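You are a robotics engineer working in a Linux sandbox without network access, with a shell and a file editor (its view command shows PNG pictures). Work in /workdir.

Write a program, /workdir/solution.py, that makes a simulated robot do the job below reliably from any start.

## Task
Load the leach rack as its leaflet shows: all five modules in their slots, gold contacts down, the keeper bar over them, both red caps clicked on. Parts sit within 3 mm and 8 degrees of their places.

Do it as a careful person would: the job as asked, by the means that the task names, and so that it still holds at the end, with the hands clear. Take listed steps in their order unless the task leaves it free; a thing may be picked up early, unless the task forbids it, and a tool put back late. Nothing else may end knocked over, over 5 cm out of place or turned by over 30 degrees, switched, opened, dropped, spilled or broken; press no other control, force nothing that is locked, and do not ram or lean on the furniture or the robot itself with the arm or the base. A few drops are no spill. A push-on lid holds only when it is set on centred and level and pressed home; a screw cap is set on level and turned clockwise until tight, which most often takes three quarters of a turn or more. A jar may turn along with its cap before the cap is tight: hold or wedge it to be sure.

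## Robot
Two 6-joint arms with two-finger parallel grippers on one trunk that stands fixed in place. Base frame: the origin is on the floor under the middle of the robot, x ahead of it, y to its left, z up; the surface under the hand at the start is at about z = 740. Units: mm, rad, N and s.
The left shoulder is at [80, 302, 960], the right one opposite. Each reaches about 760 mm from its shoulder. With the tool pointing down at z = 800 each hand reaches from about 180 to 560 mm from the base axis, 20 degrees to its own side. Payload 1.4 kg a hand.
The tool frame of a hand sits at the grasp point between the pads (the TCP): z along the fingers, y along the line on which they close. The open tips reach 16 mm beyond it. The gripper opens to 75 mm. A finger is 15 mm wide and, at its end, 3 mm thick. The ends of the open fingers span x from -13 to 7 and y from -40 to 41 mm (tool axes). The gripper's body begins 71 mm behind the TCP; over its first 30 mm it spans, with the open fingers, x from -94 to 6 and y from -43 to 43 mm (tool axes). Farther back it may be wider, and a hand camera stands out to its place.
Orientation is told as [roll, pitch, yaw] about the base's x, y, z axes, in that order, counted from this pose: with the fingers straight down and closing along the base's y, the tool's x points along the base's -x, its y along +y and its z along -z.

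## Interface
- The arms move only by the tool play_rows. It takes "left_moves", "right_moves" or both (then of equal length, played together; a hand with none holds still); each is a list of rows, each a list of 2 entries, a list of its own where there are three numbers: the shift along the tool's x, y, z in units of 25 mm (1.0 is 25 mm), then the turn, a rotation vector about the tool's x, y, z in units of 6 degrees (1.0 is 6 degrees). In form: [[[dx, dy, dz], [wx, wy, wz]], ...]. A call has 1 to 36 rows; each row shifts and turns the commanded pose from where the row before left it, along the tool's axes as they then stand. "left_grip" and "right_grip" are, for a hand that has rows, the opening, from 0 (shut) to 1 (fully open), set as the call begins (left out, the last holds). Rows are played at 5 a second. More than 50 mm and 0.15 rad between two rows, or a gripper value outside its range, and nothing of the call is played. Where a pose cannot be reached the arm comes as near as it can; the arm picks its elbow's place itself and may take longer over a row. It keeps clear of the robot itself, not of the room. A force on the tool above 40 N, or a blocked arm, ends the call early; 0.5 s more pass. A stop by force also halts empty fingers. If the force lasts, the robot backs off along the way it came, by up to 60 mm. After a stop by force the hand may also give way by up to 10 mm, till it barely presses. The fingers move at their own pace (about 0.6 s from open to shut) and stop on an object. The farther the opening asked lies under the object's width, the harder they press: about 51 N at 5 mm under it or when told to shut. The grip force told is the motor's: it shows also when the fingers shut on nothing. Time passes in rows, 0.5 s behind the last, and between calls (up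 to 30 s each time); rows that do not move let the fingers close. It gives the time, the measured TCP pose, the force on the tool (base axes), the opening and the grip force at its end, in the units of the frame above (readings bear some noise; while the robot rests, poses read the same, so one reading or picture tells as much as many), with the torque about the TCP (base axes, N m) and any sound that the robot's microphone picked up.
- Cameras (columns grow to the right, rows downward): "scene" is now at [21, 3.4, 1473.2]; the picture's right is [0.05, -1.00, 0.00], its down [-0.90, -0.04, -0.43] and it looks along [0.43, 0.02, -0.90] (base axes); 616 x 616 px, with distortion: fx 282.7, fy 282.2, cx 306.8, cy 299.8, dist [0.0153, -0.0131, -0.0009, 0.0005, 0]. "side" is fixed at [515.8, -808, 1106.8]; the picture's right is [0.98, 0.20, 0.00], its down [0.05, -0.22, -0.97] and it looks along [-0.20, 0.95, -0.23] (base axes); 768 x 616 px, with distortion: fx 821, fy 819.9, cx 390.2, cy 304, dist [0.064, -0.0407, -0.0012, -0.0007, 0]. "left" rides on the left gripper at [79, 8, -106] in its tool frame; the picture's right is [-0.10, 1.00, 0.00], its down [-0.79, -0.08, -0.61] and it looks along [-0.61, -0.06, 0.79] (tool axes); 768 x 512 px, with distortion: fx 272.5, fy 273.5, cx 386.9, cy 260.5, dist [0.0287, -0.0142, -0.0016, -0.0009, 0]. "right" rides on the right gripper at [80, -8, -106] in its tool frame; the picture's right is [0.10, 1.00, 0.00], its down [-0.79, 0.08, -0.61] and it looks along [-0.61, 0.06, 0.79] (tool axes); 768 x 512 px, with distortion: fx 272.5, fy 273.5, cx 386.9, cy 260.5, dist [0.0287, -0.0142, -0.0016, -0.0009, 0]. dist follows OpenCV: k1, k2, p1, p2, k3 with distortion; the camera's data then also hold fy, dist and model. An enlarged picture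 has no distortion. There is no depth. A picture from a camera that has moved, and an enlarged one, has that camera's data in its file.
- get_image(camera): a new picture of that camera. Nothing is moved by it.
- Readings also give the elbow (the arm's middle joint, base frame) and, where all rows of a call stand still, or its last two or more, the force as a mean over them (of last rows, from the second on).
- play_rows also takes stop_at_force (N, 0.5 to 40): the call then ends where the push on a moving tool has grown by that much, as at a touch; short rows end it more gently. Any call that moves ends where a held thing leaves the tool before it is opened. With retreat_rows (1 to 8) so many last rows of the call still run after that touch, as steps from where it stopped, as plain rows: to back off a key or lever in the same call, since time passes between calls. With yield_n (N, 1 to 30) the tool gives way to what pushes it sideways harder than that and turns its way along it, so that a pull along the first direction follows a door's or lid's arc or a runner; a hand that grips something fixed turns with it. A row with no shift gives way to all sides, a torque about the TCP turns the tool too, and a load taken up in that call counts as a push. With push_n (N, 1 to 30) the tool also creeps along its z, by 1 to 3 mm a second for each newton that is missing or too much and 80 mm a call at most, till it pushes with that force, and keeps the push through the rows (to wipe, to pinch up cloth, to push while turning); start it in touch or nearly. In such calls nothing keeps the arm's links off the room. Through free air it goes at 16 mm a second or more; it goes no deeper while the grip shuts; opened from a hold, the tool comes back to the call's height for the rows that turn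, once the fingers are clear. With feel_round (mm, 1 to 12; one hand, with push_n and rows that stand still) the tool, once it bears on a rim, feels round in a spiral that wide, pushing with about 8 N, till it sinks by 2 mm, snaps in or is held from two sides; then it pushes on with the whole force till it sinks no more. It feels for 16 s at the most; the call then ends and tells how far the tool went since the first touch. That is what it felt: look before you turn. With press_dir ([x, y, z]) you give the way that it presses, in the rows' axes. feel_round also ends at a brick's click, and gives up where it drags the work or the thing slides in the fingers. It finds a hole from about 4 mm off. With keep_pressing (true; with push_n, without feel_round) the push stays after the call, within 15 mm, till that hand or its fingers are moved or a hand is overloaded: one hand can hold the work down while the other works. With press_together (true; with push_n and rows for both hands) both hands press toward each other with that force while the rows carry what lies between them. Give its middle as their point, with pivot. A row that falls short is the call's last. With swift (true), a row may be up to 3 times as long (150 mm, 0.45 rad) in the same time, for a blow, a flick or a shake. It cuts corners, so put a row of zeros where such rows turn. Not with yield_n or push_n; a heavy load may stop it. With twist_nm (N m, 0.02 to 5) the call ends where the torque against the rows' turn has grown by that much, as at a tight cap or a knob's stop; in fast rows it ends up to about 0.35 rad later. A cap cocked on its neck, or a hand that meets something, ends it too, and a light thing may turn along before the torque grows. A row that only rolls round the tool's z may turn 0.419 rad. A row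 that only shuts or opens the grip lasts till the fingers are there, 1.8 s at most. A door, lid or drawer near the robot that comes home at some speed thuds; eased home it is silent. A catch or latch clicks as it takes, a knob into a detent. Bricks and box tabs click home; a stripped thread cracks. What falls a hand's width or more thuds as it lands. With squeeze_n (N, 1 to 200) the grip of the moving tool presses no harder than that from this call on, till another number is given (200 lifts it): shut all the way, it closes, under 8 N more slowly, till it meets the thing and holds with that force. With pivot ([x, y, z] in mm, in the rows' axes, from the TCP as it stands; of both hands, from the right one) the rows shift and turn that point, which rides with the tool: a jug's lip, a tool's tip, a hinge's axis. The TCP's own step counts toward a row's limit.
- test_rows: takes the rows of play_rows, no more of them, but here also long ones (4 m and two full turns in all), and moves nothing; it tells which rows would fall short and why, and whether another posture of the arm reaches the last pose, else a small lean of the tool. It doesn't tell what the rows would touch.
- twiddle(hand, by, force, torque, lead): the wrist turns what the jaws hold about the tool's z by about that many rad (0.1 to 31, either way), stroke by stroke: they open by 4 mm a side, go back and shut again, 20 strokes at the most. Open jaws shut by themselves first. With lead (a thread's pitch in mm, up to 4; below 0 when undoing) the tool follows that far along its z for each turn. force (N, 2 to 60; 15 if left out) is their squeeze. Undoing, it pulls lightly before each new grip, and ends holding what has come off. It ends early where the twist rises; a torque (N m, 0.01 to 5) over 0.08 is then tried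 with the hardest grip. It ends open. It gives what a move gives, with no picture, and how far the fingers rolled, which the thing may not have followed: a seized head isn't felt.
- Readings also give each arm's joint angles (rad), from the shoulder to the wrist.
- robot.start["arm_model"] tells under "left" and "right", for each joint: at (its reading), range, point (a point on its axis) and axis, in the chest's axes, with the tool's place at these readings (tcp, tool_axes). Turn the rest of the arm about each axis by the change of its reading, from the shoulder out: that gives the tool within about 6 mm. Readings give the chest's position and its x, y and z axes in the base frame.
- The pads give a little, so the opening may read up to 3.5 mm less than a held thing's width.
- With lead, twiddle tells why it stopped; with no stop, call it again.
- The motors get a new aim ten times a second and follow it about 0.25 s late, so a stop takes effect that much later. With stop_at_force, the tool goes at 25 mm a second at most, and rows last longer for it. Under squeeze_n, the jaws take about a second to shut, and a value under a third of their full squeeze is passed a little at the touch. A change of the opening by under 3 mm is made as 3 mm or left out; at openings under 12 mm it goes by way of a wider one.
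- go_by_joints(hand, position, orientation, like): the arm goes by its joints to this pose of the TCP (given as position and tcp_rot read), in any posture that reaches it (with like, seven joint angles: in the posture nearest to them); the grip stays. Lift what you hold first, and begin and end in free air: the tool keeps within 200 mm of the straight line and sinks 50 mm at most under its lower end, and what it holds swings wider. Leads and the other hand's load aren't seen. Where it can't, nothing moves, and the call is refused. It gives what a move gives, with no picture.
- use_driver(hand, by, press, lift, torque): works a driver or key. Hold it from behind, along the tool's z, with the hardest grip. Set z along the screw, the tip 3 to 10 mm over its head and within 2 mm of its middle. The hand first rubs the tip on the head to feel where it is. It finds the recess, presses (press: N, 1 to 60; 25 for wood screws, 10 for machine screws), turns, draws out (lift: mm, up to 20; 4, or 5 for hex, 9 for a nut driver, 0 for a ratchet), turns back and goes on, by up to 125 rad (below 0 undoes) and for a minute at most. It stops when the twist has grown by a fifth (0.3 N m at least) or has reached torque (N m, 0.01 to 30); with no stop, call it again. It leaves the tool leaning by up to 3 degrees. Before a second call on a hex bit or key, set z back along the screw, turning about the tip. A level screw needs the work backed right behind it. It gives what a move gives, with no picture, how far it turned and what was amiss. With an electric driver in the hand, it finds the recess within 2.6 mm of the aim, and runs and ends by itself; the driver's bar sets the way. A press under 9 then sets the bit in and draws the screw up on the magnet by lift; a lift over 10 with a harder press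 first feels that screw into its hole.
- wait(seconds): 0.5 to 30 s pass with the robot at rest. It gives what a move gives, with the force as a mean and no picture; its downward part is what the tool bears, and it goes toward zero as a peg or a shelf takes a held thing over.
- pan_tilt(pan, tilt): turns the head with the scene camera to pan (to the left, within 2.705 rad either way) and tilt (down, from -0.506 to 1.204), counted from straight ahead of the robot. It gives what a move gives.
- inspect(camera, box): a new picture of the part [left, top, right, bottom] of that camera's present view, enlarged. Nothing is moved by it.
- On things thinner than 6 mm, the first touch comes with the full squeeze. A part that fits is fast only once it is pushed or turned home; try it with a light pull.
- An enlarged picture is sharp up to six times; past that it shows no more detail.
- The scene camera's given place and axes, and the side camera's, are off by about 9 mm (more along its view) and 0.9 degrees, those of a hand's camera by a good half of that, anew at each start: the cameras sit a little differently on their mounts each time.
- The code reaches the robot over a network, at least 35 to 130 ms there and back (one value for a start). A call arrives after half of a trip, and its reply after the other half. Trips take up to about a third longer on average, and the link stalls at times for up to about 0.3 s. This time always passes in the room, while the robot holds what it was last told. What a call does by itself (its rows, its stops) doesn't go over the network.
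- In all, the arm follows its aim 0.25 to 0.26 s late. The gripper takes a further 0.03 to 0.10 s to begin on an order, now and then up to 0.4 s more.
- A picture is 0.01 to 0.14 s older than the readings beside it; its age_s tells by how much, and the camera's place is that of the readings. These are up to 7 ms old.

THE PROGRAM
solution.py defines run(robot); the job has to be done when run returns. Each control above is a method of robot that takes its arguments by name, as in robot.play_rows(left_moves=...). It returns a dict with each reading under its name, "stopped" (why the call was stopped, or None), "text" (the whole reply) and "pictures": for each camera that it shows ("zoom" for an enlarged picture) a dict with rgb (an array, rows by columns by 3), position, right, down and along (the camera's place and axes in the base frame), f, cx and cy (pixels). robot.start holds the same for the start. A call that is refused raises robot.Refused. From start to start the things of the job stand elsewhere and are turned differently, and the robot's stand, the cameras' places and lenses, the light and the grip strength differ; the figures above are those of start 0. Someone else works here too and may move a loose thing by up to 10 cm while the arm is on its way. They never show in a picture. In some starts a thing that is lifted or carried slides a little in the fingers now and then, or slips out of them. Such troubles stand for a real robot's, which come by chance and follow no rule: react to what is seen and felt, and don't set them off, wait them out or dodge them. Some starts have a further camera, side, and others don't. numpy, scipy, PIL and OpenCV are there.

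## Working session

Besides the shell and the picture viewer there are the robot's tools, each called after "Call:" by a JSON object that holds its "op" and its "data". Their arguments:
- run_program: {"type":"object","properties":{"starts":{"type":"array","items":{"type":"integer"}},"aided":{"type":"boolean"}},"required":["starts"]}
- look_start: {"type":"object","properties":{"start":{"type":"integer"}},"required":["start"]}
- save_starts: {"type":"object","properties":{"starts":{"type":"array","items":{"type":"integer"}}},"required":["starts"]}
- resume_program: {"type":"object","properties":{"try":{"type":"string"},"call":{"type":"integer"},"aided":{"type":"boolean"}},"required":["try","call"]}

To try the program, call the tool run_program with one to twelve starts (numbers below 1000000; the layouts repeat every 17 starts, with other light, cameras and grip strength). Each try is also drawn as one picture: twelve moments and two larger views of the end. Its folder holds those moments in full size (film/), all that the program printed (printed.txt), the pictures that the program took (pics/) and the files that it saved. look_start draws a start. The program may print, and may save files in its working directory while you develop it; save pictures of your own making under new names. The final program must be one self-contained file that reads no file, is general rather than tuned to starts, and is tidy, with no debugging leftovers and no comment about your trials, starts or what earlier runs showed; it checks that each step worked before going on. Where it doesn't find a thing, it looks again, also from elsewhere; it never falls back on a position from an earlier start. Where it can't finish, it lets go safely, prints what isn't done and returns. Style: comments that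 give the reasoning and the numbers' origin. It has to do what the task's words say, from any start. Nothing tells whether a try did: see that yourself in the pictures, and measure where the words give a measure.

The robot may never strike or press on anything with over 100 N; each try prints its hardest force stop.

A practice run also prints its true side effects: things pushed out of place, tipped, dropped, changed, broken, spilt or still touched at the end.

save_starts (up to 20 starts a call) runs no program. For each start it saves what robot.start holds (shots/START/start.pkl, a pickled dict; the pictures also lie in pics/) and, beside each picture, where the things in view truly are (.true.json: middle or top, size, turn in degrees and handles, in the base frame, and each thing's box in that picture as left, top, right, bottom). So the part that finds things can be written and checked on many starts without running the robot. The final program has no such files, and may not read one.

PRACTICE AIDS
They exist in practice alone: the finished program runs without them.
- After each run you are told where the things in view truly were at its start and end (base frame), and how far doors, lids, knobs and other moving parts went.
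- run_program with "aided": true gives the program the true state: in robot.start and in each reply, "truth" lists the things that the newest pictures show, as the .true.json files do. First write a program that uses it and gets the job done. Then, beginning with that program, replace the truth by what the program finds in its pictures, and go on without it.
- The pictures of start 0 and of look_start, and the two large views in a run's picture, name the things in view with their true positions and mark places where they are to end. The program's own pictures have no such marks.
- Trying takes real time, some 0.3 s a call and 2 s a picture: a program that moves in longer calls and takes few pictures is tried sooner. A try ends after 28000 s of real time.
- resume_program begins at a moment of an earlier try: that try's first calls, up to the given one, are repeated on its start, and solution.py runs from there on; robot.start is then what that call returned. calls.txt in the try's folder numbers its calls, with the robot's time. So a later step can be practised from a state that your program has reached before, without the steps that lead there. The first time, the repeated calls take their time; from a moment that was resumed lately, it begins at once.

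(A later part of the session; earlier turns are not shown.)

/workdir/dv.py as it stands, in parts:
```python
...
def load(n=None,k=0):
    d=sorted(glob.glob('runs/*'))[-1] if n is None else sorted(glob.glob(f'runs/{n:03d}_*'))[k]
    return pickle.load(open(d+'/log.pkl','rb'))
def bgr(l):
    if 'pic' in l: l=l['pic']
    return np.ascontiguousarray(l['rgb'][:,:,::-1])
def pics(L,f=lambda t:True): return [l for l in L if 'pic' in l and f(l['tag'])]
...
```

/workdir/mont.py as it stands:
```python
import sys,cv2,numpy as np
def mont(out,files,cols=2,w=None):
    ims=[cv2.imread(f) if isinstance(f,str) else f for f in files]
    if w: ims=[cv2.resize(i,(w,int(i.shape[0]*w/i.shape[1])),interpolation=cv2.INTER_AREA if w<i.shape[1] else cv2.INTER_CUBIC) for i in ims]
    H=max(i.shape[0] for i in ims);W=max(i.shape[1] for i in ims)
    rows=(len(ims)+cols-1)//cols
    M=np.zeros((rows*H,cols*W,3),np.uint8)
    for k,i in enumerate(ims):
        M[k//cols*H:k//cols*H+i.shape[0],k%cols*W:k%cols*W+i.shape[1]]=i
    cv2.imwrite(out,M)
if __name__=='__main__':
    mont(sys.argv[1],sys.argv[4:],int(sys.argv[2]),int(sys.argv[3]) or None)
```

```bash
cd /workdir && cat a1.py a2.py a6.py a8.py reach.py
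```

```text
from dv import *
from scipy.optimize import least_squares
def blobs(p):
    g=cv2.cvtColor(p['rgb'],cv2.COLOR_RGB2GRAY).astype(np.float32)
    k=int(p['f']/272*22)|1
    bg=cv2.morphologyEx(cv2.GaussianBlur(g,(0,0),1),cv2.MORPH_CLOSE,cv2.getStructuringElement(cv2.MORPH_ELLIPSE,(k,k)))
    r=g/(bg+1);out=[]
    up=cv2.resize(r,None,fx=3,fy=3,interpolation=cv2.INTER_CUBIC)
    for c in cv2.findContours((up<0.68).astype(np.uint8),cv2.RETR_LIST,cv2.CHAIN_APPROX_NONE)[0]:
        if len(c)<25: continue
        (x,y),(a,b),t=cv2.fitEllipse(c)
        if not a>0.5*b: continue
        q=(c[:,0]-[x,y])@np.array([[np.cos(np.radians(t)),-np.sin(np.radians(t))],[np.sin(np.radians(t)),np.cos(np.radians(t))]])
        e=np.hypot(q[:,0]/a*2,q[:,1]/b*2)
        if e.std()<0.05: out.append([(x-1)/3,(y-1)/3,b/3])
    return np.array(out)
if __name__=='__main__':
  L=pics(load(4),lambda t:t[0] in 'vz')
  def holes(a): return np.array([[x,y,0] for x in(-a[1],-a[0],a[0],a[1]) for y in (-a[3],-a[2],a[2],a[3])])
  H=holes([10,30,16,48]);obs=[]
  for l in L:
    p=l['pic'];C=camT(p);B=blobs(p);W=onz(p,C,B[:,:2],756)[:,:2]-[420,70]
    best=None
    for w in W:
      for h in H:
        d=w-h[:2]
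        if np.hypot(*d)>25: continue
        D=np.linalg.norm(W[:,None]-d-H[None,:,:2],axis=2);sc=(np.maximum(0,6-D.min(0))).sum()
        if best is None or sc>best[0]: best=(sc,D)
    D=best[1];ok=D.min(0)<7;uv=B[D.argmin(0)[ok],:2]
    obs.append((l,ok,uv))
  def res(x,k):
    l,ok,uv=obs[k];return (proj(l['pic'],camT(l['pic'])@T(rv(x[:3]),x[3:6]),holes([x[6],30,x[7],x[8]])[ok]+[420,70,756])-uv).ravel()
  out=[]
  for k,(l,ok,uv) in enumerate(obs):
    s=least_squares(res,np.r_[np.zeros(6),10,16,48],args=(k,),loss='soft_l1',f_scale=.3)
    C=camT(l['pic']);Ct=C@T(rv(s.x[:3]),s.x[3:6]);Tt=Ct@inv(C)@l['pose']
    print(l['tag'],ok.sum(),s.fun.std().round(2),s.x[6:],'rot',np.degrees(lg(Tt[:3,:3]@l['pose'][:3,:3].T)),'tcp',Tt[:3,3]-l['pose'][:3,3])
from dv import *
from a1 import blobs
from scipy.optimize import least_squares
H=np.array([[x,y,0] for x in(-33,-11,11,33) for y in (-48,-16,16,48)],float)
def solve(p,c=[420,70,756]):
    C=camT(p);B=blobs(p);W=onz(p,C,B[:,:2],756)[:,:2]-c[:2];best=None
    for w in W:
      for h in H:
        d=w-h[:2]
        if np.hypot(*d)>18: continue
        D=np.linalg.norm(W[:,None]-d-H[None,:,:2],axis=2);sc=(np.maximum(0,6-D.min(0))).sum()-0.3*np.hypot(*d)
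        if best is None or sc>best[0]: best=(sc,D)
    D=best[1];ok=D.min(0)<7;uv=B[D.argmin(0)[ok],:2]
    s=least_squares(lambda x:(proj(p,C@T(rv(x[:3]),x[3:6]),H[ok]+c)-uv).ravel(),np.zeros(6),loss='soft_l1',f_scale=.3)
    return C@T(rv(s.x[:3]),s.x[3:6]),ok.sum(),s.fun.std()
if __name__=='__main__':
  L=pics(load(4),lambda t:t[0] in 'vz' or t in('full',))
  for l in L:
    Ct,n,e=solve(l['pic']);C=camT(l['pic']);Tt=Ct@inv(C)@l['pose']
    print(l['tag'],n,e.round(2),'rot',np.degrees(lg(Tt[:3,:3]@l['pose'][:3,:3].T)),'tcp',Tt[:3,3]-l['pose'][:3,3],'cam',Ct[:3,3]-C[:3,3], (inv(l['pose'])@C)[:3,3])
from dv import *
from scipy.optimize import least_squares
import scipy.sparse as sp,sys
S=[pickle.load(open(f,'rb')) for f in sorted(glob.glob('shots/*/start.pkl'))]
NOM={}
for h in('left','right'):
    Ms=np.array([inv(pose(s,h))@camT(s['pictures'][h]) for s in S])
    NOM[h]=T(Rot.from_matrix(Ms[:,:3,:3]).mean().as_matrix(),Ms[:,:3,3].mean(0));print(h,NOM[h][:3,3],Ms[:,:3,3].std(0),lg(NOM[h][:3,:3]).round(5).tolist())
print('side' , sum('side' in s['pictures'] for s in S),len(S),[round(s['pictures']['left']['f']) for s in S],[round(s['pictures']['scene']['f']) for s in S])
def pj(p,Y):
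    x=Y[...,0]/Y[...,2];y=Y[...,1]/Y[...,2];k1,k2,p1,p2,k3=p.get('dist',[0]*5);r=x*x+y*y;d=1+r*(k1+r*(k2+r*k3))
    return np.stack([p['f']*(x*d+2*p1*x*y+p2*(r+2*x*x))+p['cx'],p.get('fy',p['f'])*(y*d+p1*(r+2*y*y)+2*p2*x*y)+p['cy']],-1)
def samp(im,uv):
    sh=uv.shape[:-1];u=uv.reshape(-1,2).astype(np.float32);n=len(u);u=np.vstack([u,np.zeros((-n%1000,2),np.float32)]).reshape(-1,1000,2)
    return cv2.remap(im,u,None,cv2.INTER_LINEAR,borderMode=cv2.BORDER_REPLICATE).reshape((-1,)+im.shape[2:])[:n].reshape(sh+im.shape[2:])
# x, offset from pad face, z ; sides: 0 both, 1 plain finger, 2 rack finger; sgn: outward normal sense
SEG=np.array([[7.1,2.7,14, 7.1,6.6,-7.2],[7.2,7.2,-12,7.3,20,-43],[1,0.2,15.8,-5,0.1,14.3],[-8,0,11,-35,1.2,-20],[3,23.7,-63.2,-24,23.7,-62.5],[7,23.3,-58,7,23.5,-67],[2,24.3,-70.2,-15,24.3,-70.8],[7,-27,-64.4,7,-17,-64.4],[6.4,.6,15.5,4.4,0,15.5]],float)
SIDE=[0,0,0,0,1,2,2,2,0];SGN=[1,1,-1,-1,1,1,1,1,-1];N=[8,14,3,12,10,4,6,5,1]
def model(SEG,h,w):
    X=[];D=[];G=[]
    for sg,sd,s,n in zip(SEG,SIDE,SGN,N):
        for f in(-1,1):
            kind=1 if (f==-1)==(h=='left') else 2
            if sd and (sd!=kind or w<70): continue
            t=(np.arange(n)[:,None]+.5)/n;P=sg[:3]*(1-t)+sg[3:]*t;P[:,1]=f*(P[:,1]+w/2);d=(sg[3:]-sg[:3])*[1,f,1]
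            X.append(P);D.append(np.tile(d/np.linalg.norm(d)*s*f,(n,1)))
    return np.vstack(X),np.vstack(D)
def pn(p,M,X,D):
    Y=(X-M[:3,3])@M[:3,:3];u=pj(p,Y);t=pj(p,Y+D@M[:3,:3]*.1)-u;t/=np.linalg.norm(t,axis=1)[:,None]
    return u,np.c_[t[:,1],-t[:,0]]
def edges(g,u,n,R):
    s=np.arange(-R,R+.01,.5);pr=samp(g,u[:,None]+n[:,None]*s[None,:,None]);d=pr[:,2:]-pr[:,:-2]
    i=np.clip(d.argmax(1),1,d.shape[1]-2);a,b,c=[d[np.arange(len(d)),i+k] for k in(-1,0,1)]
    return u+n*(s[1:-1][i]+.5*np.clip(.5*(a-c)/np.minimum(a-2*b+c,-1e-6),-1,1))[:,None],b
def mount(h,x): return T(rv(x[:3])@NOM[h][:3,:3],NOM[h][:3,3]+x[3:])
def calib(p,h,w,SEG,x=None):
    g=cv2.cvtColor(p['rgb'],cv2.COLOR_RGB2GRAY).astype(np.float32);X,D=model(SEG,h,w)
    if x is None:
        b=cv2.GaussianBlur(np.log(g+15),(0,0),2.5);gr=np.dstack([cv2.Sobel(b,-1,1,0),cv2.Sobel(b,-1,0,1)])/8
        u,n=pn(p,NOM[h],X,D);r=np.arange(-18,18.1,1.5);O=np.stack(np.meshgrid(r,r,r),-1).reshape(-1,3)
        uv=pj(p,(X[None]-O[:,None]-NOM[h][:3,3])@NOM[h][:3,:3]);sc=np.clip((samp(gr,uv)*n).sum(-1),-.02,.05).mean(1);ins=samp(np.log(g+15)+p['rgb'].std(-1).astype(np.float32)/8,uv-n*4);sc-=.03*ins.mean(1)
        x=np.r_[0,0,0,O[sc.argmax()]]
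    g=cv2.GaussianBlur(g,(0,0),.7)
    for R in(6,4,2.5):
        u,n=pn(p,mount(h,x),X,D);e,st=edges(g,u,n,R);ok=st>4
        f=lambda x:np.r_[(((pj(p,(X-mount(h,x)[:3,3])@mount(h,x)[:3,:3])-e)*n).sum(1))[ok]/.3,x[:3]/.005,x[3:]/6]
        s=least_squares(f,x,loss='cauchy');x=s.x
    return x,(e,n,ok),np.mean(np.abs(s.fun[:-6])<2)*ok.mean()
if __name__=='__main__':
    V=[(s['pictures'][h],h,75.,len(S)*(h=='left')+i) for h in('left','right') for i,s in enumerate(S)]
    for k in range(4): V+=[(l['pic'],l['h'],l['grip'],2*len(S)+2*k+(l['h']=='left')) for l in pics(load(8,k),lambda t:t[0]=='g' and t!='g0')]
    nc=2*len(S)+8;Xs=[None]*nc;S0=SEG.copy()
    for it in range(3):
        O=[]
        for p,h,w,c in V:
            x,o,q=calib(p,h,w,SEG,Xs[c] if (it%2 or w<70) else None)
            if w>70: Xs[c]=x
            O.append((o,q))
        print('q',np.percentile([o[1] for o in O],[0,10,50,90]))
        use=[i for i in range(len(V)) if O[i][1]>np.percentile([o[1] for o in O],12)]
        z=np.r_[SEG.ravel(),np.ravel(Xs)];ns=SEG.size
        for gn in range(6):
            Hh=np.diag(np.r_[np.full(ns,1/3.**2),np.tile([4e4]*3+[1/25,1/9,1/25],nc)])
            for k,sg in enumerate(S0):
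                d=(sg[3:]-sg[:3]);d/=np.linalg.norm(d)
                for o in(0,3): Hh[6*k+o:6*k+o+3,6*k+o:6*k+o+3]+=np.outer(d,d)*1e3
            gg=Hh@(z-np.r_[S0.ravel(),np.zeros(nc*6)])
            for i in use:
                p,h,w,c=V[i];e,n,ok=O[i][0];idx=np.r_[np.arange(ns),ns+6*c+np.arange(6)]
                def f(v):
                    M=mount(h,v[ns:]);return ((pj(p,(model(v[:ns].reshape(-1,6),h,w)[0]-M[:3,3])@M[:3,:3])-e)*n).sum(1)[ok]/.3
                v=z[idx];r=f(v);J=np.array([(f(v+np.eye(len(v))[k]*1e-4)-r)/1e-4 for k in range(len(v))]).T;W=1/(1+r*r)/3
                Hh[np.ix_(idx,idx)]+=J.T@(J*W[:,None]);gg[idx]+=J.T@(W*r)
            z=z-np.linalg.solve(Hh,gg)
        SEG=z[:ns].reshape(-1,6);Xs=list(z[ns:].reshape(-1,6));A=np.array(Xs)
        print(SEG.round(2));print('mean',A.mean(0),'std',A.std(0))
    pickle.dump((SEG,Xs,NOM),open('fing.pkl','wb'));print(A[-8:])
    ims=[]
    for i in list(np.argsort([o[1] for o in O])[:4])+[len(V)-2,len(V)-12]:
        p,h,w,c=V[i];im=cv2.resize(bgr(p)[170:450,120:690],None,fx=1.4,fy=1.4);u,n=pn(p,mount(h,Xs[c]),*model(SEG,h,w))
        for a in u: cv2.circle(im,tuple(((a-[120,170]+.5)*1.4).astype(int)),1,(0,255,255),-1)
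        cv2.putText(im,'%.2f'%O[i][1],(5,20),0,.6,(0,0,255),2);ims.append(im)
    mont('v/a.png',ims,2)
from dv import *
from a2 import solve
from scipy.optimize import least_squares
SEG,Xs,NOM=pickle.load(open('fing.pkl','rb'));x=Xs[-7]
N=NOM['left'];M=T(rv(x[:3])@N[:3,:3],N[:3,3]+x[3:])
st=pickle.load(open('shots/0/start.pkl','rb'));k=Kin(st,'left')
D=[]
for l in pics(load(4),lambda t:t[0]=='z' and t!='z2' or t=='v2'):
    Ct,n,e=solve(l['pic']);q=k.ik(camT(l['pic'])@inv(N),np.array(l['q'])[J6])[0];q2=k.ik(l['pose'],q)[0]
    D.append((q,Ct@inv(M)));print(((k.ik(Ct@inv(M),q)[0]-q)*1e3).round(0),((q-q2)*1e3).round(1))
def lever(q):
    M,J=k.fk(q,True);return -J[2]/400
for name,sig in(('off',0),('sag',.03)):
    def f(x,sel):
        B=T(rv(x[12:15]),x[15:18]);r=[]
        for i in sel:
            q,Tt=D[i];P=B@k.fk(q+x[:6]+x[6:12]*lever(q));r+=list(P[:3,3]-Tt[:3,3])+list(lg(P[:3,:3]@Tt[:3,:3].T)*300)
        return np.r_[r,x[:6]/.04,x[6:12]/(sig+1e-6),x[12:15]/.003,x[15:18]/5]
    s=least_squares(f,np.zeros(18),args=(range(12),),x_scale='jac');print(name,s.x);print(s.fun[:72].reshape(-1,6).round(1))
from dv import *
st=pickle.load(open('shots/0/start.pkl','rb'))
K={h:Kin(st,h) for h in('left','right')}
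k=K['left']
# wrist-4 distance needed: closed form
def need(h,G):
    k=K[h];M=k.M
    # wrist centre = intersection of joints 5,6
    a,b=k.ax[4],k.ax[5];t=np.linalg.lstsq(np.c_[a,-b],k.pt[5]-k.pt[4],rcond=None)[0];W=k.pt[4]+a*t[0]
    w=(inv(M)@np.r_[W,1]);d45=np.linalg.norm(np.cross(W-k.pt[3],k.ax[3]))
    Wg=(G@w)[:3];base=k.pt[0];r=Wg[:2]-base[:2];u=np.r_[r/np.linalg.norm(r),0];n=np.cross([0,0,1],u)
    z=G[:3,2];zp=z-n*(z@n);zp/=np.linalg.norm(zp)
    P4=Wg-zp*d45;S=np.r_[base[:2],960]+20*u
    q6=np.arctan2(np.cross(n-z*(z@n),G[:3,1])@-z,n@G[:3,1])
    return np.linalg.norm(P4-S),np.degrees(q6),w,d45
print(need('left',T(down(0),[420,70,840])), np.linalg.norm(k.pt[2]-k.pt[1]),np.linalg.norm(k.pt[3]-k.pt[2]))
for rx,ry in sorted({(420,70),(520,-80),(470,-30),(570,20),(470,20),(420,-80),(470,70),(520,-30),(420,-30),(470,-130),(420,20)}):
    print('rack',rx,ry)
    for h,sg in(('left',1),('right',-1)):
        s=f'  {h:5s}'
        for lean,off in((0,0),(0,40),(-15,40),(-30,40),(-40,40)):
            pk=[need(h,T(down(0,np.radians(lean)),[rx-30-off,ry+y,790]))[0] for y in(135,180,225)]
            pl=[need(h,T(down(-sg*np.pi/2,np.radians(lean)),[rx+x,ry+sg*off,800]))[0] for x in(-44,0,44)]
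            s+=' | '+' '.join('%3d'%v for v in pk)+' > '+' '.join('%3d'%v for v in pl)
        print(s)
        s='     +  '
        for lean,off in((0,0),(0,40),(15,40),(30,40),(40,40)):
            pk=[need(h,T(down(0,np.radians(lean)),[rx-30+off,ry+y,790]))[0] for y in(135,180,225)]
            pl=[need(h,T(down(sg*np.pi/2,np.radians(lean)),[rx+x,ry+sg*off,800])) for x in(-44,0,44)]
            s+='| '+' '.join('%3d'%v for v in pk)+' > '+' '.join('%3d'%v[0] for v in pl)+'(%d)'%pl[0][1]
        if h=='left':print(s)
```

View /workdir/start0/pics/000_scene.png

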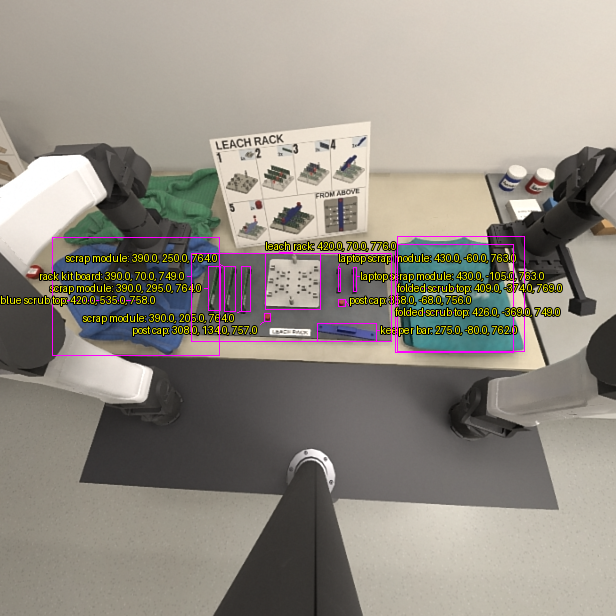

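View /workdir/start0/pics/000_side.png

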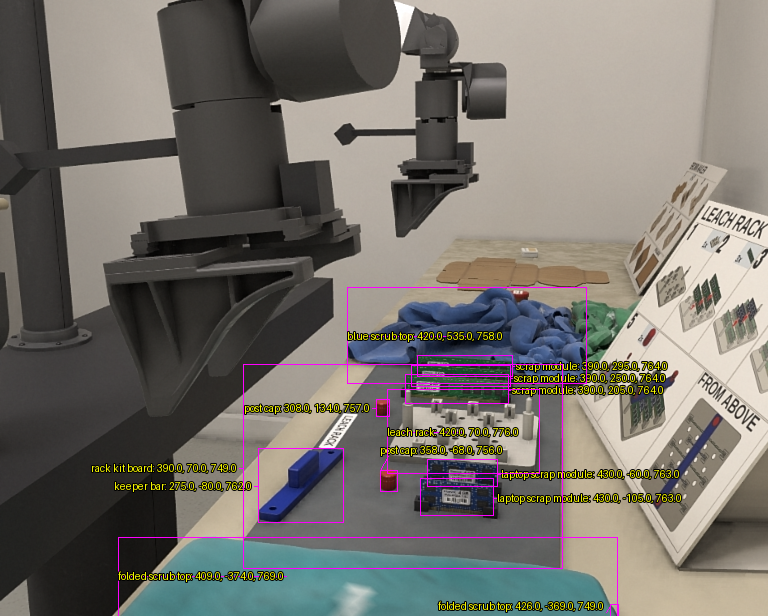

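```bash
cd /workdir && ls runs runs/004_*/ runs/004_*/pics | head -120; ls v; cat e1.py | head -40; python -c "
from dv import *
for n in (1,2,3,4):
    try:
        L=load(n)
        print(n,[(l['tag'],l.get('cam')) for l in pics(L)])
    except Exception as e: print(n,e)
"
```

```text
runs:
002_start0
003_start0
004_start0
005_start0
006_start17
007_start15
007_start17
007_start9
008_start0
008_start16
008_start33
008_start34

runs/004_start0/:
calls.txt
film
film.png
log.pkl
pics
printed.txt
solution.py

runs/004_start0/pics:
000_left.json
000_left.png
000_right.json
000_right.png
000_scene.json
000_scene.png
000_side.json
000_side.png
002_left.json
002_left.png
003_zoom.json
003_zoom.png
005_left.json
005_left.png
006_zoom.json
006_zoom.png
009_left.json
009_left.png
010_zoom.json
010_zoom.png
012_left.json
012_left.png
013_zoom.json
013_zoom.png
016_left.json
016_left.png
017_zoom.json
017_zoom.png
019_left.json
019_left.png
020_zoom.json
020_zoom.png
023_left.json
023_left.png
024_zoom.json
024_zoom.png
026_left.json
026_left.png
027_zoom.json
027_zoom.png
029_left.json
029_left.png
030_zoom.json
030_zoom.png
033_left.json
033_left.png
034_zoom.json
034_zoom.png
036_left.json
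036_left.png
037_zoom.json
037_zoom.png
040_left.json
040_left.png
041_zoom.json
041_zoom.png
043_left.json
043_left.png
044_zoom.json
044_zoom.png
045_zoom.json
045_zoom.png
046_zoom.json
046_zoom.png
047_zoom.json
047_zoom.png
048_zoom.json
048_zoom.png
049_zoom.json
049_zoom.png
050_zoom.json
050_zoom.png
051_zoom.json
051_zoom.png
052_zoom.json
052_zoom.png
054_left.json
054_left.png
055_zoom.json
055_zoom.png
a.png
b.png
def run(robot):
    L=A(robot,'left');R=A(robot,'right')
    t=time.time()
    for k,(p,yaw,lean) in enumerate([([420,70,900],0,0),([420,70,840],0,0),([470,70,850],0,0),([420,70,840],-45,0),([420,70,840],-90,0),([420,30,840],-90,0),([420,70,840],45,0),([420,70,840],90,0),([420,110,840],90,0),([420,110,850],90,20),([420,70,840],0,-25),([400,70,850],0,20)]):
        L.to(p,yaw,lean,still=2); L.show(k)
        L.pic(f'v{k}')
        L.pic(f'z{k}',[234,60,534,260])
        print(time.time()-t)
    L.to([420,70,830],0,0,still=2)
    L.pic('full')
    for x in (200,328,456):
        for y in (40,125,210):
            L.pic('tile',[x,y,x+128,y+85])
    L.to([420,70,830],0,0,grip=0,still=5)
    L.pic('shut')
    L.pic('shutz',[320,180,448,265])
    save()
1 list index out of range
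2 [Errno 2] No such file or directory: 'runs/002_start0/log.pkl'
3 [Errno 2] No such file or directory: 'runs/003_start0/log.pkl'
4 [('v0', 'left'), ('z0', 'left'), ('v1', 'left'), ('z1', 'left'), ('v2', 'left'), ('z2', 'left'), ('v3', 'left'), ('z3', 'left'), ('v4', 'left'), ('z4', 'left'), ('v5', 'left'), ('z5', 'left'), ('v6', 'left'), ('z6', 'left'), ('v7', 'left'), ('z7', 'left'), ('v8', 'left'), ('z8', 'left'), ('v9', 'left'), ('z9', 'left'), ('v10', 'left'), ('z10', 'left'), ('v11', 'left'), ('z11', 'left'), ('full', 'left'), ('tile', 'left'), ('tile', 'left'), ('tile', 'left'), ('tile', 'left'), ('tile', 'left'), ('tile', 'left'), ('tile', 'left'), ('tile', 'left'), ('tile', 'left'), ('shut', 'left'), ('shutz', 'left')]
```

```bash
cd /workdir && python -c "
import pickle,json,glob
for i in range(17):
    t=json.load(open(glob.glob(f'shots/{i}/pics/*scene*.true.json')[0]))
    if i==0: print(json.dumps(t)[:1500])
    t=t if isinstance(t,list) else t.get('things',t)
    allt={}
    for f in glob.glob(f'shots/{i}/pics/*.true.json'):
        t=json.load(open(f)); t=t if isinstance(t,list) else t.get('things',t)
        for o in t:
            if o['name'] in('keeper bar','post cap','leach rack'): allt[(o['name'],tuple(o['centre']))]=o
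    print(i,[(k[0][:6],k[1],o.get('yaw'),o.get('tilt')) for k,o in sorted(allt.items())])
"
```

```text
{"time_s": 0.0, "things": [{"name": "scrap module", "centre": [390.0, 205.0, 764.0], "size": [133.0, 3.0, 30.0], "yaw": 0.0, "tilt": 0, "foot_top_z": [749.0, 779.0], "box": [241, 266, 250, 311]}, {"name": "laptop scrap module", "centre": [430.0, -60.0, 763.0], "size": [68.0, 3.0, 30.0], "yaw": 0.0, "tilt": 0, "foot_top_z": [748.0, 778.0], "box": [338, 268, 340, 291]}, {"name": "scrap module", "centre": [390.0, 250.0, 764.0], "size": [133.0, 3.0, 30.0], "yaw": 0.0, "tilt": 0, "foot_top_z": [749.0, 779.0], "box": [224, 266, 235, 311]}, {"name": "laptop scrap module", "centre": [430.0, -105.0, 763.0], "size": [68.0, 3.0, 30.0], "yaw": 0.0, "tilt": 0, "foot_top_z": [748.0, 778.0], "box": [353, 267, 356, 291]}, {"name": "scrap module", "centre": [390.0, 295.0, 764.0], "size": [133.0, 3.0, 30.0], "yaw": 0.0, "tilt": 0, "foot_top_z": [749.0, 779.0], "box": [208, 266, 220, 310]}, {"name": "keeper bar", "centre": [275.0, -80.0, 762.0], "size": [22.0, 156.0, 28.0], "yaw": -7.0, "tilt": 0, "foot_top_z": [748.0, 776.0], "box": [317, 323, 376, 341]}, {"name": "post cap", "centre": [358.0, -68.0, 756.0], "size": [16.0, 16.0, 16.0], "yaw": 126.0, "tilt": 0, "foot_top_z": [748.0, 764.0], "box": [338, 299, 345, 306]}, {"name": "post cap", "centre": [308.0, 134.0, 757.0], "size": [16.0, 16.0, 16.0], "yaw": 171.0, "tilt": 0, "foot_top_z": [749.0, 765.0], "box": [264, 313, 270, 321]}, {"name": "folded scrub top", "centre": [409.0, -374.0, 769.0], "size": [286.0, 372.0, 20.0], "yaw": -89.0, "tilt
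0 [('keeper', (275.0, -80.0, 762.0), -7.0, 0), ('leach ', (420.0, 70.0, 776.0), -90.0, 0), ('post c', (308.0, 134.0, 757.0), 171.0, 0), ('post c', (358.0, -68.0, 756.0), 126.0, 0)]
1 [('keeper', (343.0, -215.0, 760.0), 23.0, 10), ('leach ', (520.0, -80.0, 776.0), -90.0, 0), ('post c', (445.0, -289.0, 756.0), -164.0, 0), ('post c', (643.0, -287.0, 748.0), -87.0, 90)]
2 [('keeper', (470.0, -262.0, 762.0), -90.0, 0), ('leach ', (470.0, -30.0, 776.0), -90.0, 0), ('post c', (321.0, -119.0, 756.0), 122.0, 0), ('post c', (355.0, 33.0, 757.0), 178.0, 0)]
3 [('keeper', (462.0, -157.0, 762.0), -50.0, 0), ('leach ', (570.0, 20.0, 776.0), -90.0, 0), ('post c', (424.0, -73.0, 756.0), 140.0, 0), ('post c', (669.0, -88.0, 756.0), -89.0, 0)]
4 [('keeper', (440.0, -208.0, 762.0), 86.0, 0), ('leach ', (470.0, 20.0, 776.0), -90.0, 0), ('post c', (308.0, -21.0, 756.0), 44.0, 0), ('post c', (402.0, -157.0, 756.0), 174.0, 0)]
5 [('keeper', (520.0, -312.0, 762.0), -90.0, 0), ('leach ', (520.0, -80.0, 776.0), -90.0, 0), ('post c', (361.0, -302.0, 756.0), -145.0, 0), ('post c', (414.0, -37.0, 757.0), 154.0, 0)]
6 [('keeper', (420.0, -312.0, 762.0), -90.0, 0), ('leach ', (420.0, -80.0, 776.0), -90.0, 0), ('post c', (307.0, -83.0, 756.0), -99.0, 0), ('post c', (492.0, 23.0, 757.0), 171.0, 0)]
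7 [('keeper', (420.0, -312.0, 762.0), -90.0, 0), ('leach ', (420.0, -80.0, 776.0), -90.0, 0), ('post c', (305.0, 2.0, 757.0), 110.0, 0), ('post c', (512.0, 20.0, 757.0), 178.0, 0)]
8 [('keeper', (303.0, 108.0, 762.0), -139.0, 8), ('leach ', (470.0, 70.0, 776.0), -90.0, 0), ('post c', (539.0, 208.0, 757.0), 136.0, 0), ('post c', (565.0, -58.0, 756.0), 44.0, 0)]
9 [('keeper', (470.0, -212.0, 762.0), -90.0, 0), ('leach ', (470.0, 20.0, 776.0), -90.0, 0), ('post c', (346.0, 58.0, 757.0), 60.0, 0), ('post c', (359.0, 8.0, 756.0), -62.0, 0)]
10 [('keeper', (492.0, -263.0, 762.0), 99.0, 0), ('leach ', (470.0, -30.0, 776.0), -90.0, 0), ('post c', (354.0, -85.0, 756.0), -126.0, 0), ('post c', (362.0, -148.0, 756.0), -117.0, 0)]
11 [('keeper', (356.0, -128.0, 762.0), 15.0, 0), ('leach ', (520.0, -30.0, 776.0), -90.0, 0), ('post c', (340.0, -261.0, 748.0), -123.0, 0), ('post c', (457.0, -200.0, 756.0), 125.0, 0)]
12 [('keeper', (306.0, -59.0, 762.0), 175.0, 0), ('leach ', (470.0, 70.0, 776.0), -90.0, 0), ('post c', (525.0, -153.0, 756.0), 80.0, 0), ('post c', (558.0, -102.0, 756.0), 65.0, 0)]
13 [('keeper', (420.0, -262.0, 762.0), -90.0, 0), ('leach ', (420.0, -30.0, 776.0), -90.0, 0), ('post c', (237.0, -111.0, 748.0), 97.0, 0), ('post c', (286.0, -151.0, 756.0), -66.0, 0)]
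14 [('keeper', (470.0, -362.0, 762.0), -90.0, 0), ('leach ', (470.0, -130.0, 776.0), -90.0, 0), ('post c', (329.0, 43.0, 757.0), -137.0, 0), ('post c', (551.0, -309.0, 756.0), -28.0, 0)]
15 [('keeper', (470.0, -162.0, 762.0), -90.0, 0), ('leach ', (470.0, 70.0, 776.0), -90.0, 0), ('post c', (350.0, 1.0, 756.0), -84.0, 0), ('post c', (412.0, -41.0, 756.0), -77.0, 0)]
16 [('keeper', (420.0, -212.0, 762.0), -90.0, 0), ('leach ', (420.0, 20.0, 776.0), -90.0, 0), ('post c', (292.0, 11.0, 756.0), -36.0, 0), ('post c', (408.0, -79.0, 756.0), 70.0, 0)]
```

```bash
cd /workdir && python -c "
from dv import *
L={l['tag']:l for l in pics(load(4))}
mont('v/a.png',[bgr(L[t]) for t in ('v0','v1','v5','z5','v10','shut')],2)
"
```

```text
(no output)
```

View /workdir/v/a.png

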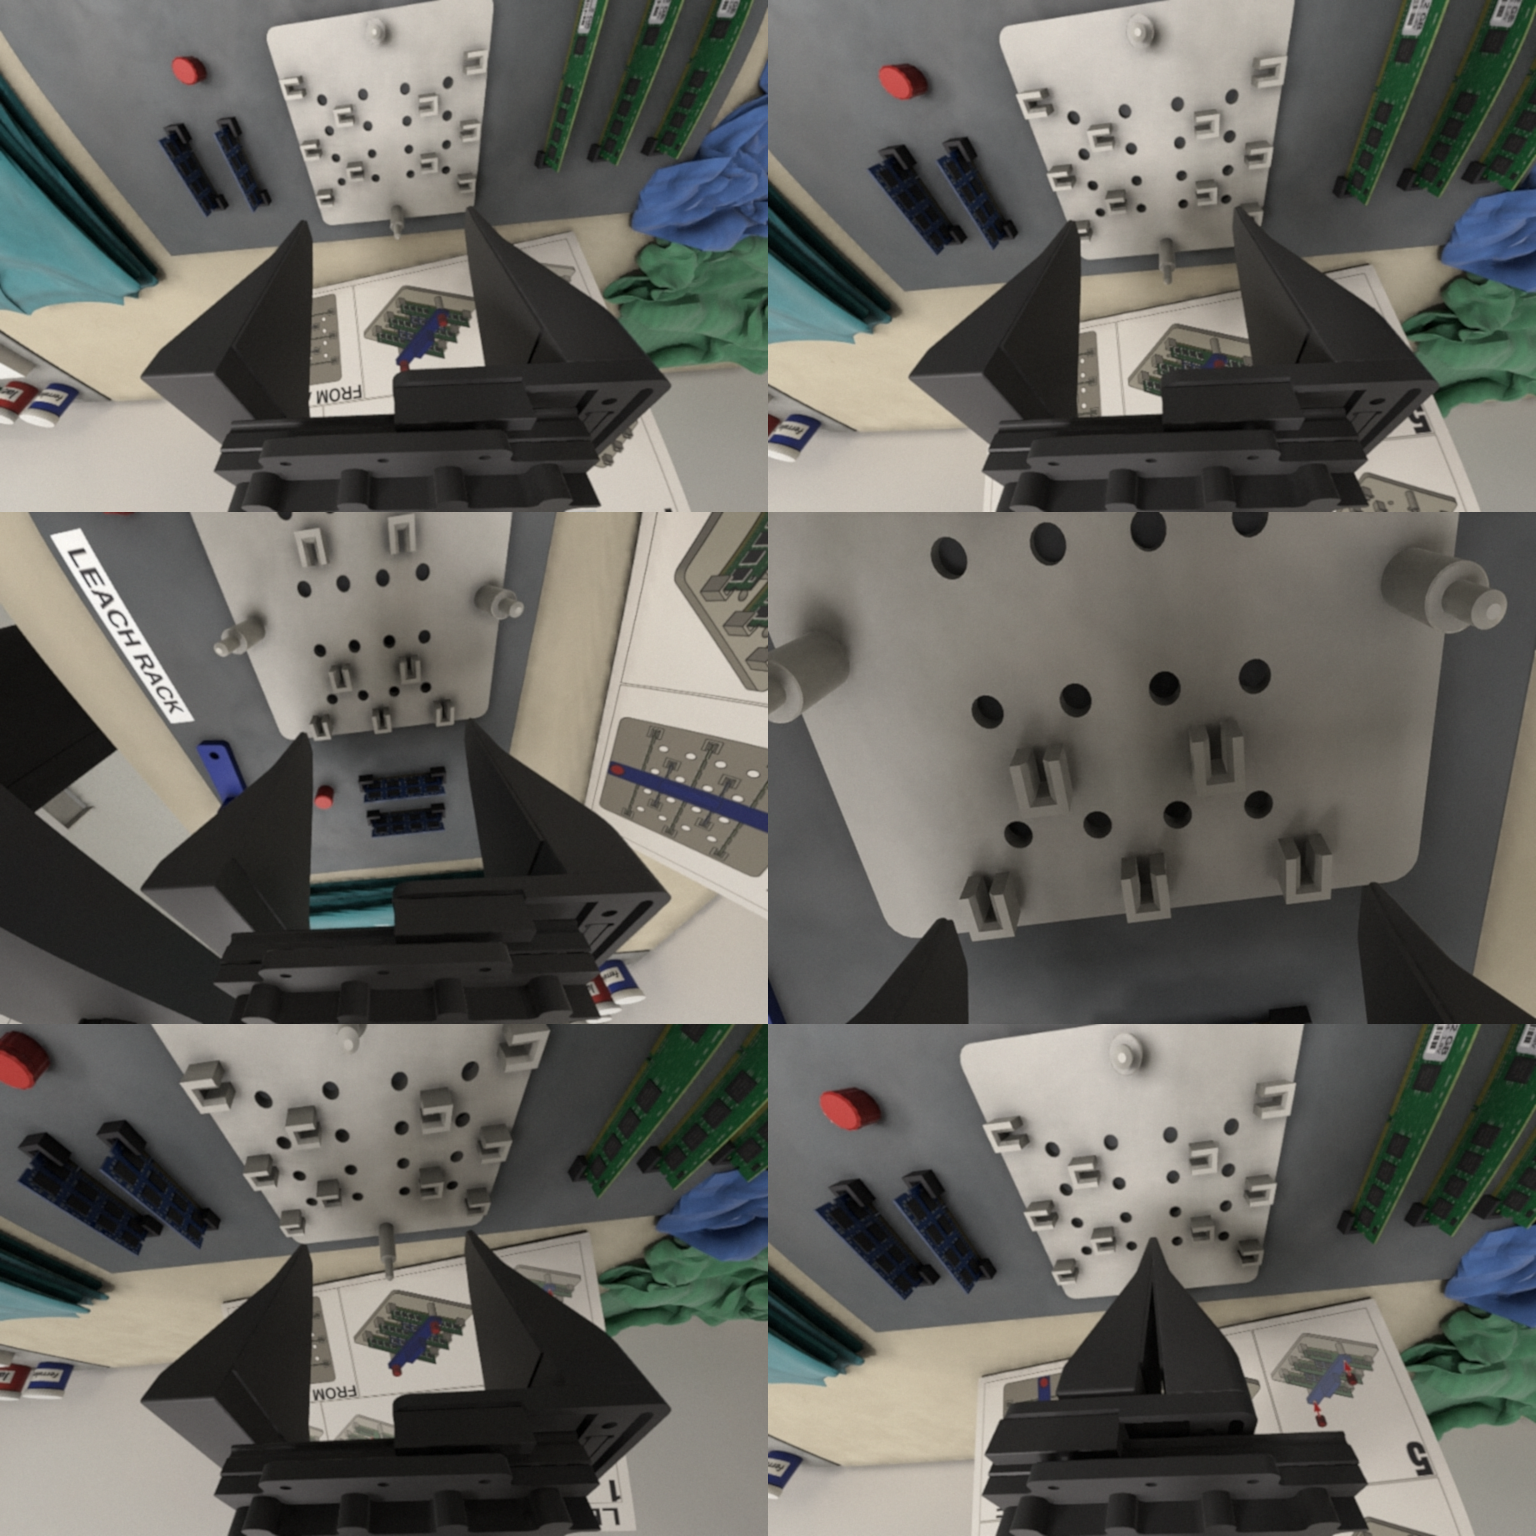

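```bash
mkdir -p /workdir/src && cd /workdir && python -c "
import pickle,numpy as np
np.set_printoptions(suppress=True,precision=4,linewidth=170)
s=pickle.load(open('shots/0/start.pkl','rb'))
print([k for k in s])
for h in ('left','right'):
  m=s['arm_model'][h]
  for k in m: print(h,k,m[k])
p=s['pictures']['scene'];print({k:v for k,v in p.items() if k!='rgb'})
print(s['text'][:600])
"; cat e4.py | head -50
```

```text
['stopped', 'text', 'time_s', 'left_position', 'left_tcp_rot', 'left_contact_force', 'left_wrist_torque', 'left_grip_width', 'left_finger_force', 'left_joint angles', 'left_elbow', 'right_position', 'right_tcp_rot', 'right_contact_force', 'right_wrist_torque', 'right_grip_width', 'right_finger_force', 'right_joint angles', 'right_elbow', 'chest position', 'chest axes', 'head pan, tilt', 'pictures', 'arm_model']
left at [-0.08203, 0.0555, 0.0, 1.8305, 1.24983, 1.56451, -0.09093]
left range [[-2.58309, 3.01942], [-1.53589, 2.05949], [0.0, 0.0], [0.03491, 3.05433], [-1.53589, 1.53589], [0.03491, 3.10669], [-2.05949, 2.05949]]
left point [[60.0, 300.0, -40.9], [79.9, 301.6, 0.0], [79.9, 301.6, 0.0], [94.5, 302.8, 263.6], [345.2, 323.4, 244.7], [385.0, 326.7, 170.9], [345.9, 323.3, 135.4]]
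left axis [[0.0, 0.0, -1.0], [-0.0819, 0.9966, 0.0], [0.0, 0.0, 0.0], [-0.0819, 0.9966, 0.0], [-0.0819, 0.9966, 0.0], [0.9966, 0.0819, 0.0057], [-0.0062, 0.0058, 1.0]]
left slides [False, False, False, False, False, False, False]
left tcp [302.7, 322.9, 4.1]
left tool_axes [[-0.9999, 0.009, -0.0062], [0.009, 0.9999, -0.0057], [0.0062, -0.0058, -1.0]]
right at [-0.25848, 0.12182, 0.0, 1.75039, 1.26938, 1.58982, -0.25255]
right range [[-2.58309, 3.01942], [-1.53589, 2.05949], [0.0, 0.0], [0.03491, 3.05433], [-1.53589, 1.53589], [0.03491, 3.10669], [-2.05949, 2.05949]]
right point [[60.0, -300.0, -40.9], [79.3, -305.1, 0.0], [79.3, -305.1, 0.0], [110.4, -313.3, 262.0], [353.8, -377.7, 246.6], [391.9, -387.8, 172.6], [353.6, -378.3, 137.3]]
right axis [[0.0, 0.0, 1.0], [0.2557, 0.9668, 0.0], [0.0, 0.0, 0.0], [0.2557, 0.9668, 0.0], [0.2557, 0.9668, 0.0], [-0.9668, 0.2557, 0.0001], [-0.0049, -0.0184, -0.9998]]
right slides [False, False, False, False, False, False, False]
right tcp [308.9, -380.5, 6.5]
right tool_axes [[-1.0, 0.006, 0.0048], [0.0059, 0.9998, -0.0184], [-0.0049, -0.0184, -0.9998]]
{'position': array([  21. ,    3.4, 1473.2]), 'right': array([ 0.0498, -0.9988,  0.    ]), 'down': array([-0.9001, -0.0449, -0.4335]), 'along': array([ 0.4329,  0.0216, -0.9012]), 'f': 282.7, 'cx': 306.8, 'cy': 299.8, 'fy': 282.2, 'dist': array([ 0.0153, -0.0131, -0.0009,  0.0005,  0.    ]), 'model': 'radial', 'age_s': 0.017}
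time_s: 0.0
left_position: [302.5, 322.9, 964.3]
left_tcp_rot: [-0.005, -0.007, -0.009]
left_contact_force: [-0.2, -0.2, 0.2]
left_wrist_torque: [-0.02, 0.0, -0.01]
left_grip_width: 75.0
left_finger_force: 0.1
left_joint angles: [-0.082, 0.056, 0.0, 1.831, 1.25, 1.564, -0.091]
left_elbow: [93.9, 303.1, 1224.1]
right_position: [309.3, -380.5, 966.5]
right_tcp_rot: [-0.019, 0.005, -0.005]
right_contact_force: [0.4, -0.2, 0.6]
right_wrist_torque: [0.0, 0.0, 0.02]
right_grip_width: 75.0
right_finger_force: 0.0
right_joint angles: [-0.258, 0.122, 0.0, 1.751, 1.269, 1.59, -0.253]
right_elbow: [110.1
def run(robot):
    L=A(robot,'left');rng=np.random.default_rng(1)
    G=T(down(np.radians(-90),np.radians(-15)),[440,85,850])
    L.go(G,still=2,grip=0)
    q0,e=L.kin.ik(G,np.array(L.last['left_joint angles'])[J6])
    def path(qs,tag):
        rows=[]
        for q in qs:
            G=L.kin.fk(q);rows+=L.rows(G,step=45,ang=.14);L.cmd=G
        r=robot.play_rows(left_moves=rows);L.log(tag,r)
        qr=np.array(r['left_joint angles'])[J6]
        return L.kin.ik(pose(r,'left'),qr)[0]-qs[-1]
    for name,amp,n,still in(('a',.04,1,0),('b',.04,1,2),('c',.04,3,1),('d',.025,2,1)):
      for sg in(1,-1):
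        E=[]
        for i in range(8):
            q=q0+rng.normal(0,.008,6);d=sg*amp*np.array([.6,1.3,1,-1,1,1])
            E.append(path([q-d,q-d]+[q-d*(1-(k+1)/n) for k in range(n)]+[q]*still,name))
        E=np.array(E)*1e3;print(name,sg,E.mean(0).round(1),E.std(0).round(1))
    # dither
    for name,seq in(('e',[1,-.8,.6,-.45,.3,-.2,.1,0]),('f',[1,1,-.75,-.75,.55,.55,-.4,-.4,.3,.3,-.2,-.2,0])):
        E=[]
        for i in range(8):
            q=q0+rng.normal(0,.008,6);d=.03*np.array([.4,1.3,.8,-1,1,.8])
            E.append(path([q+d*s for s in seq],name))
        E=np.array(E)*1e3;print(name,E.mean(0).round(1),E.std(0).round(1))
    save()
```

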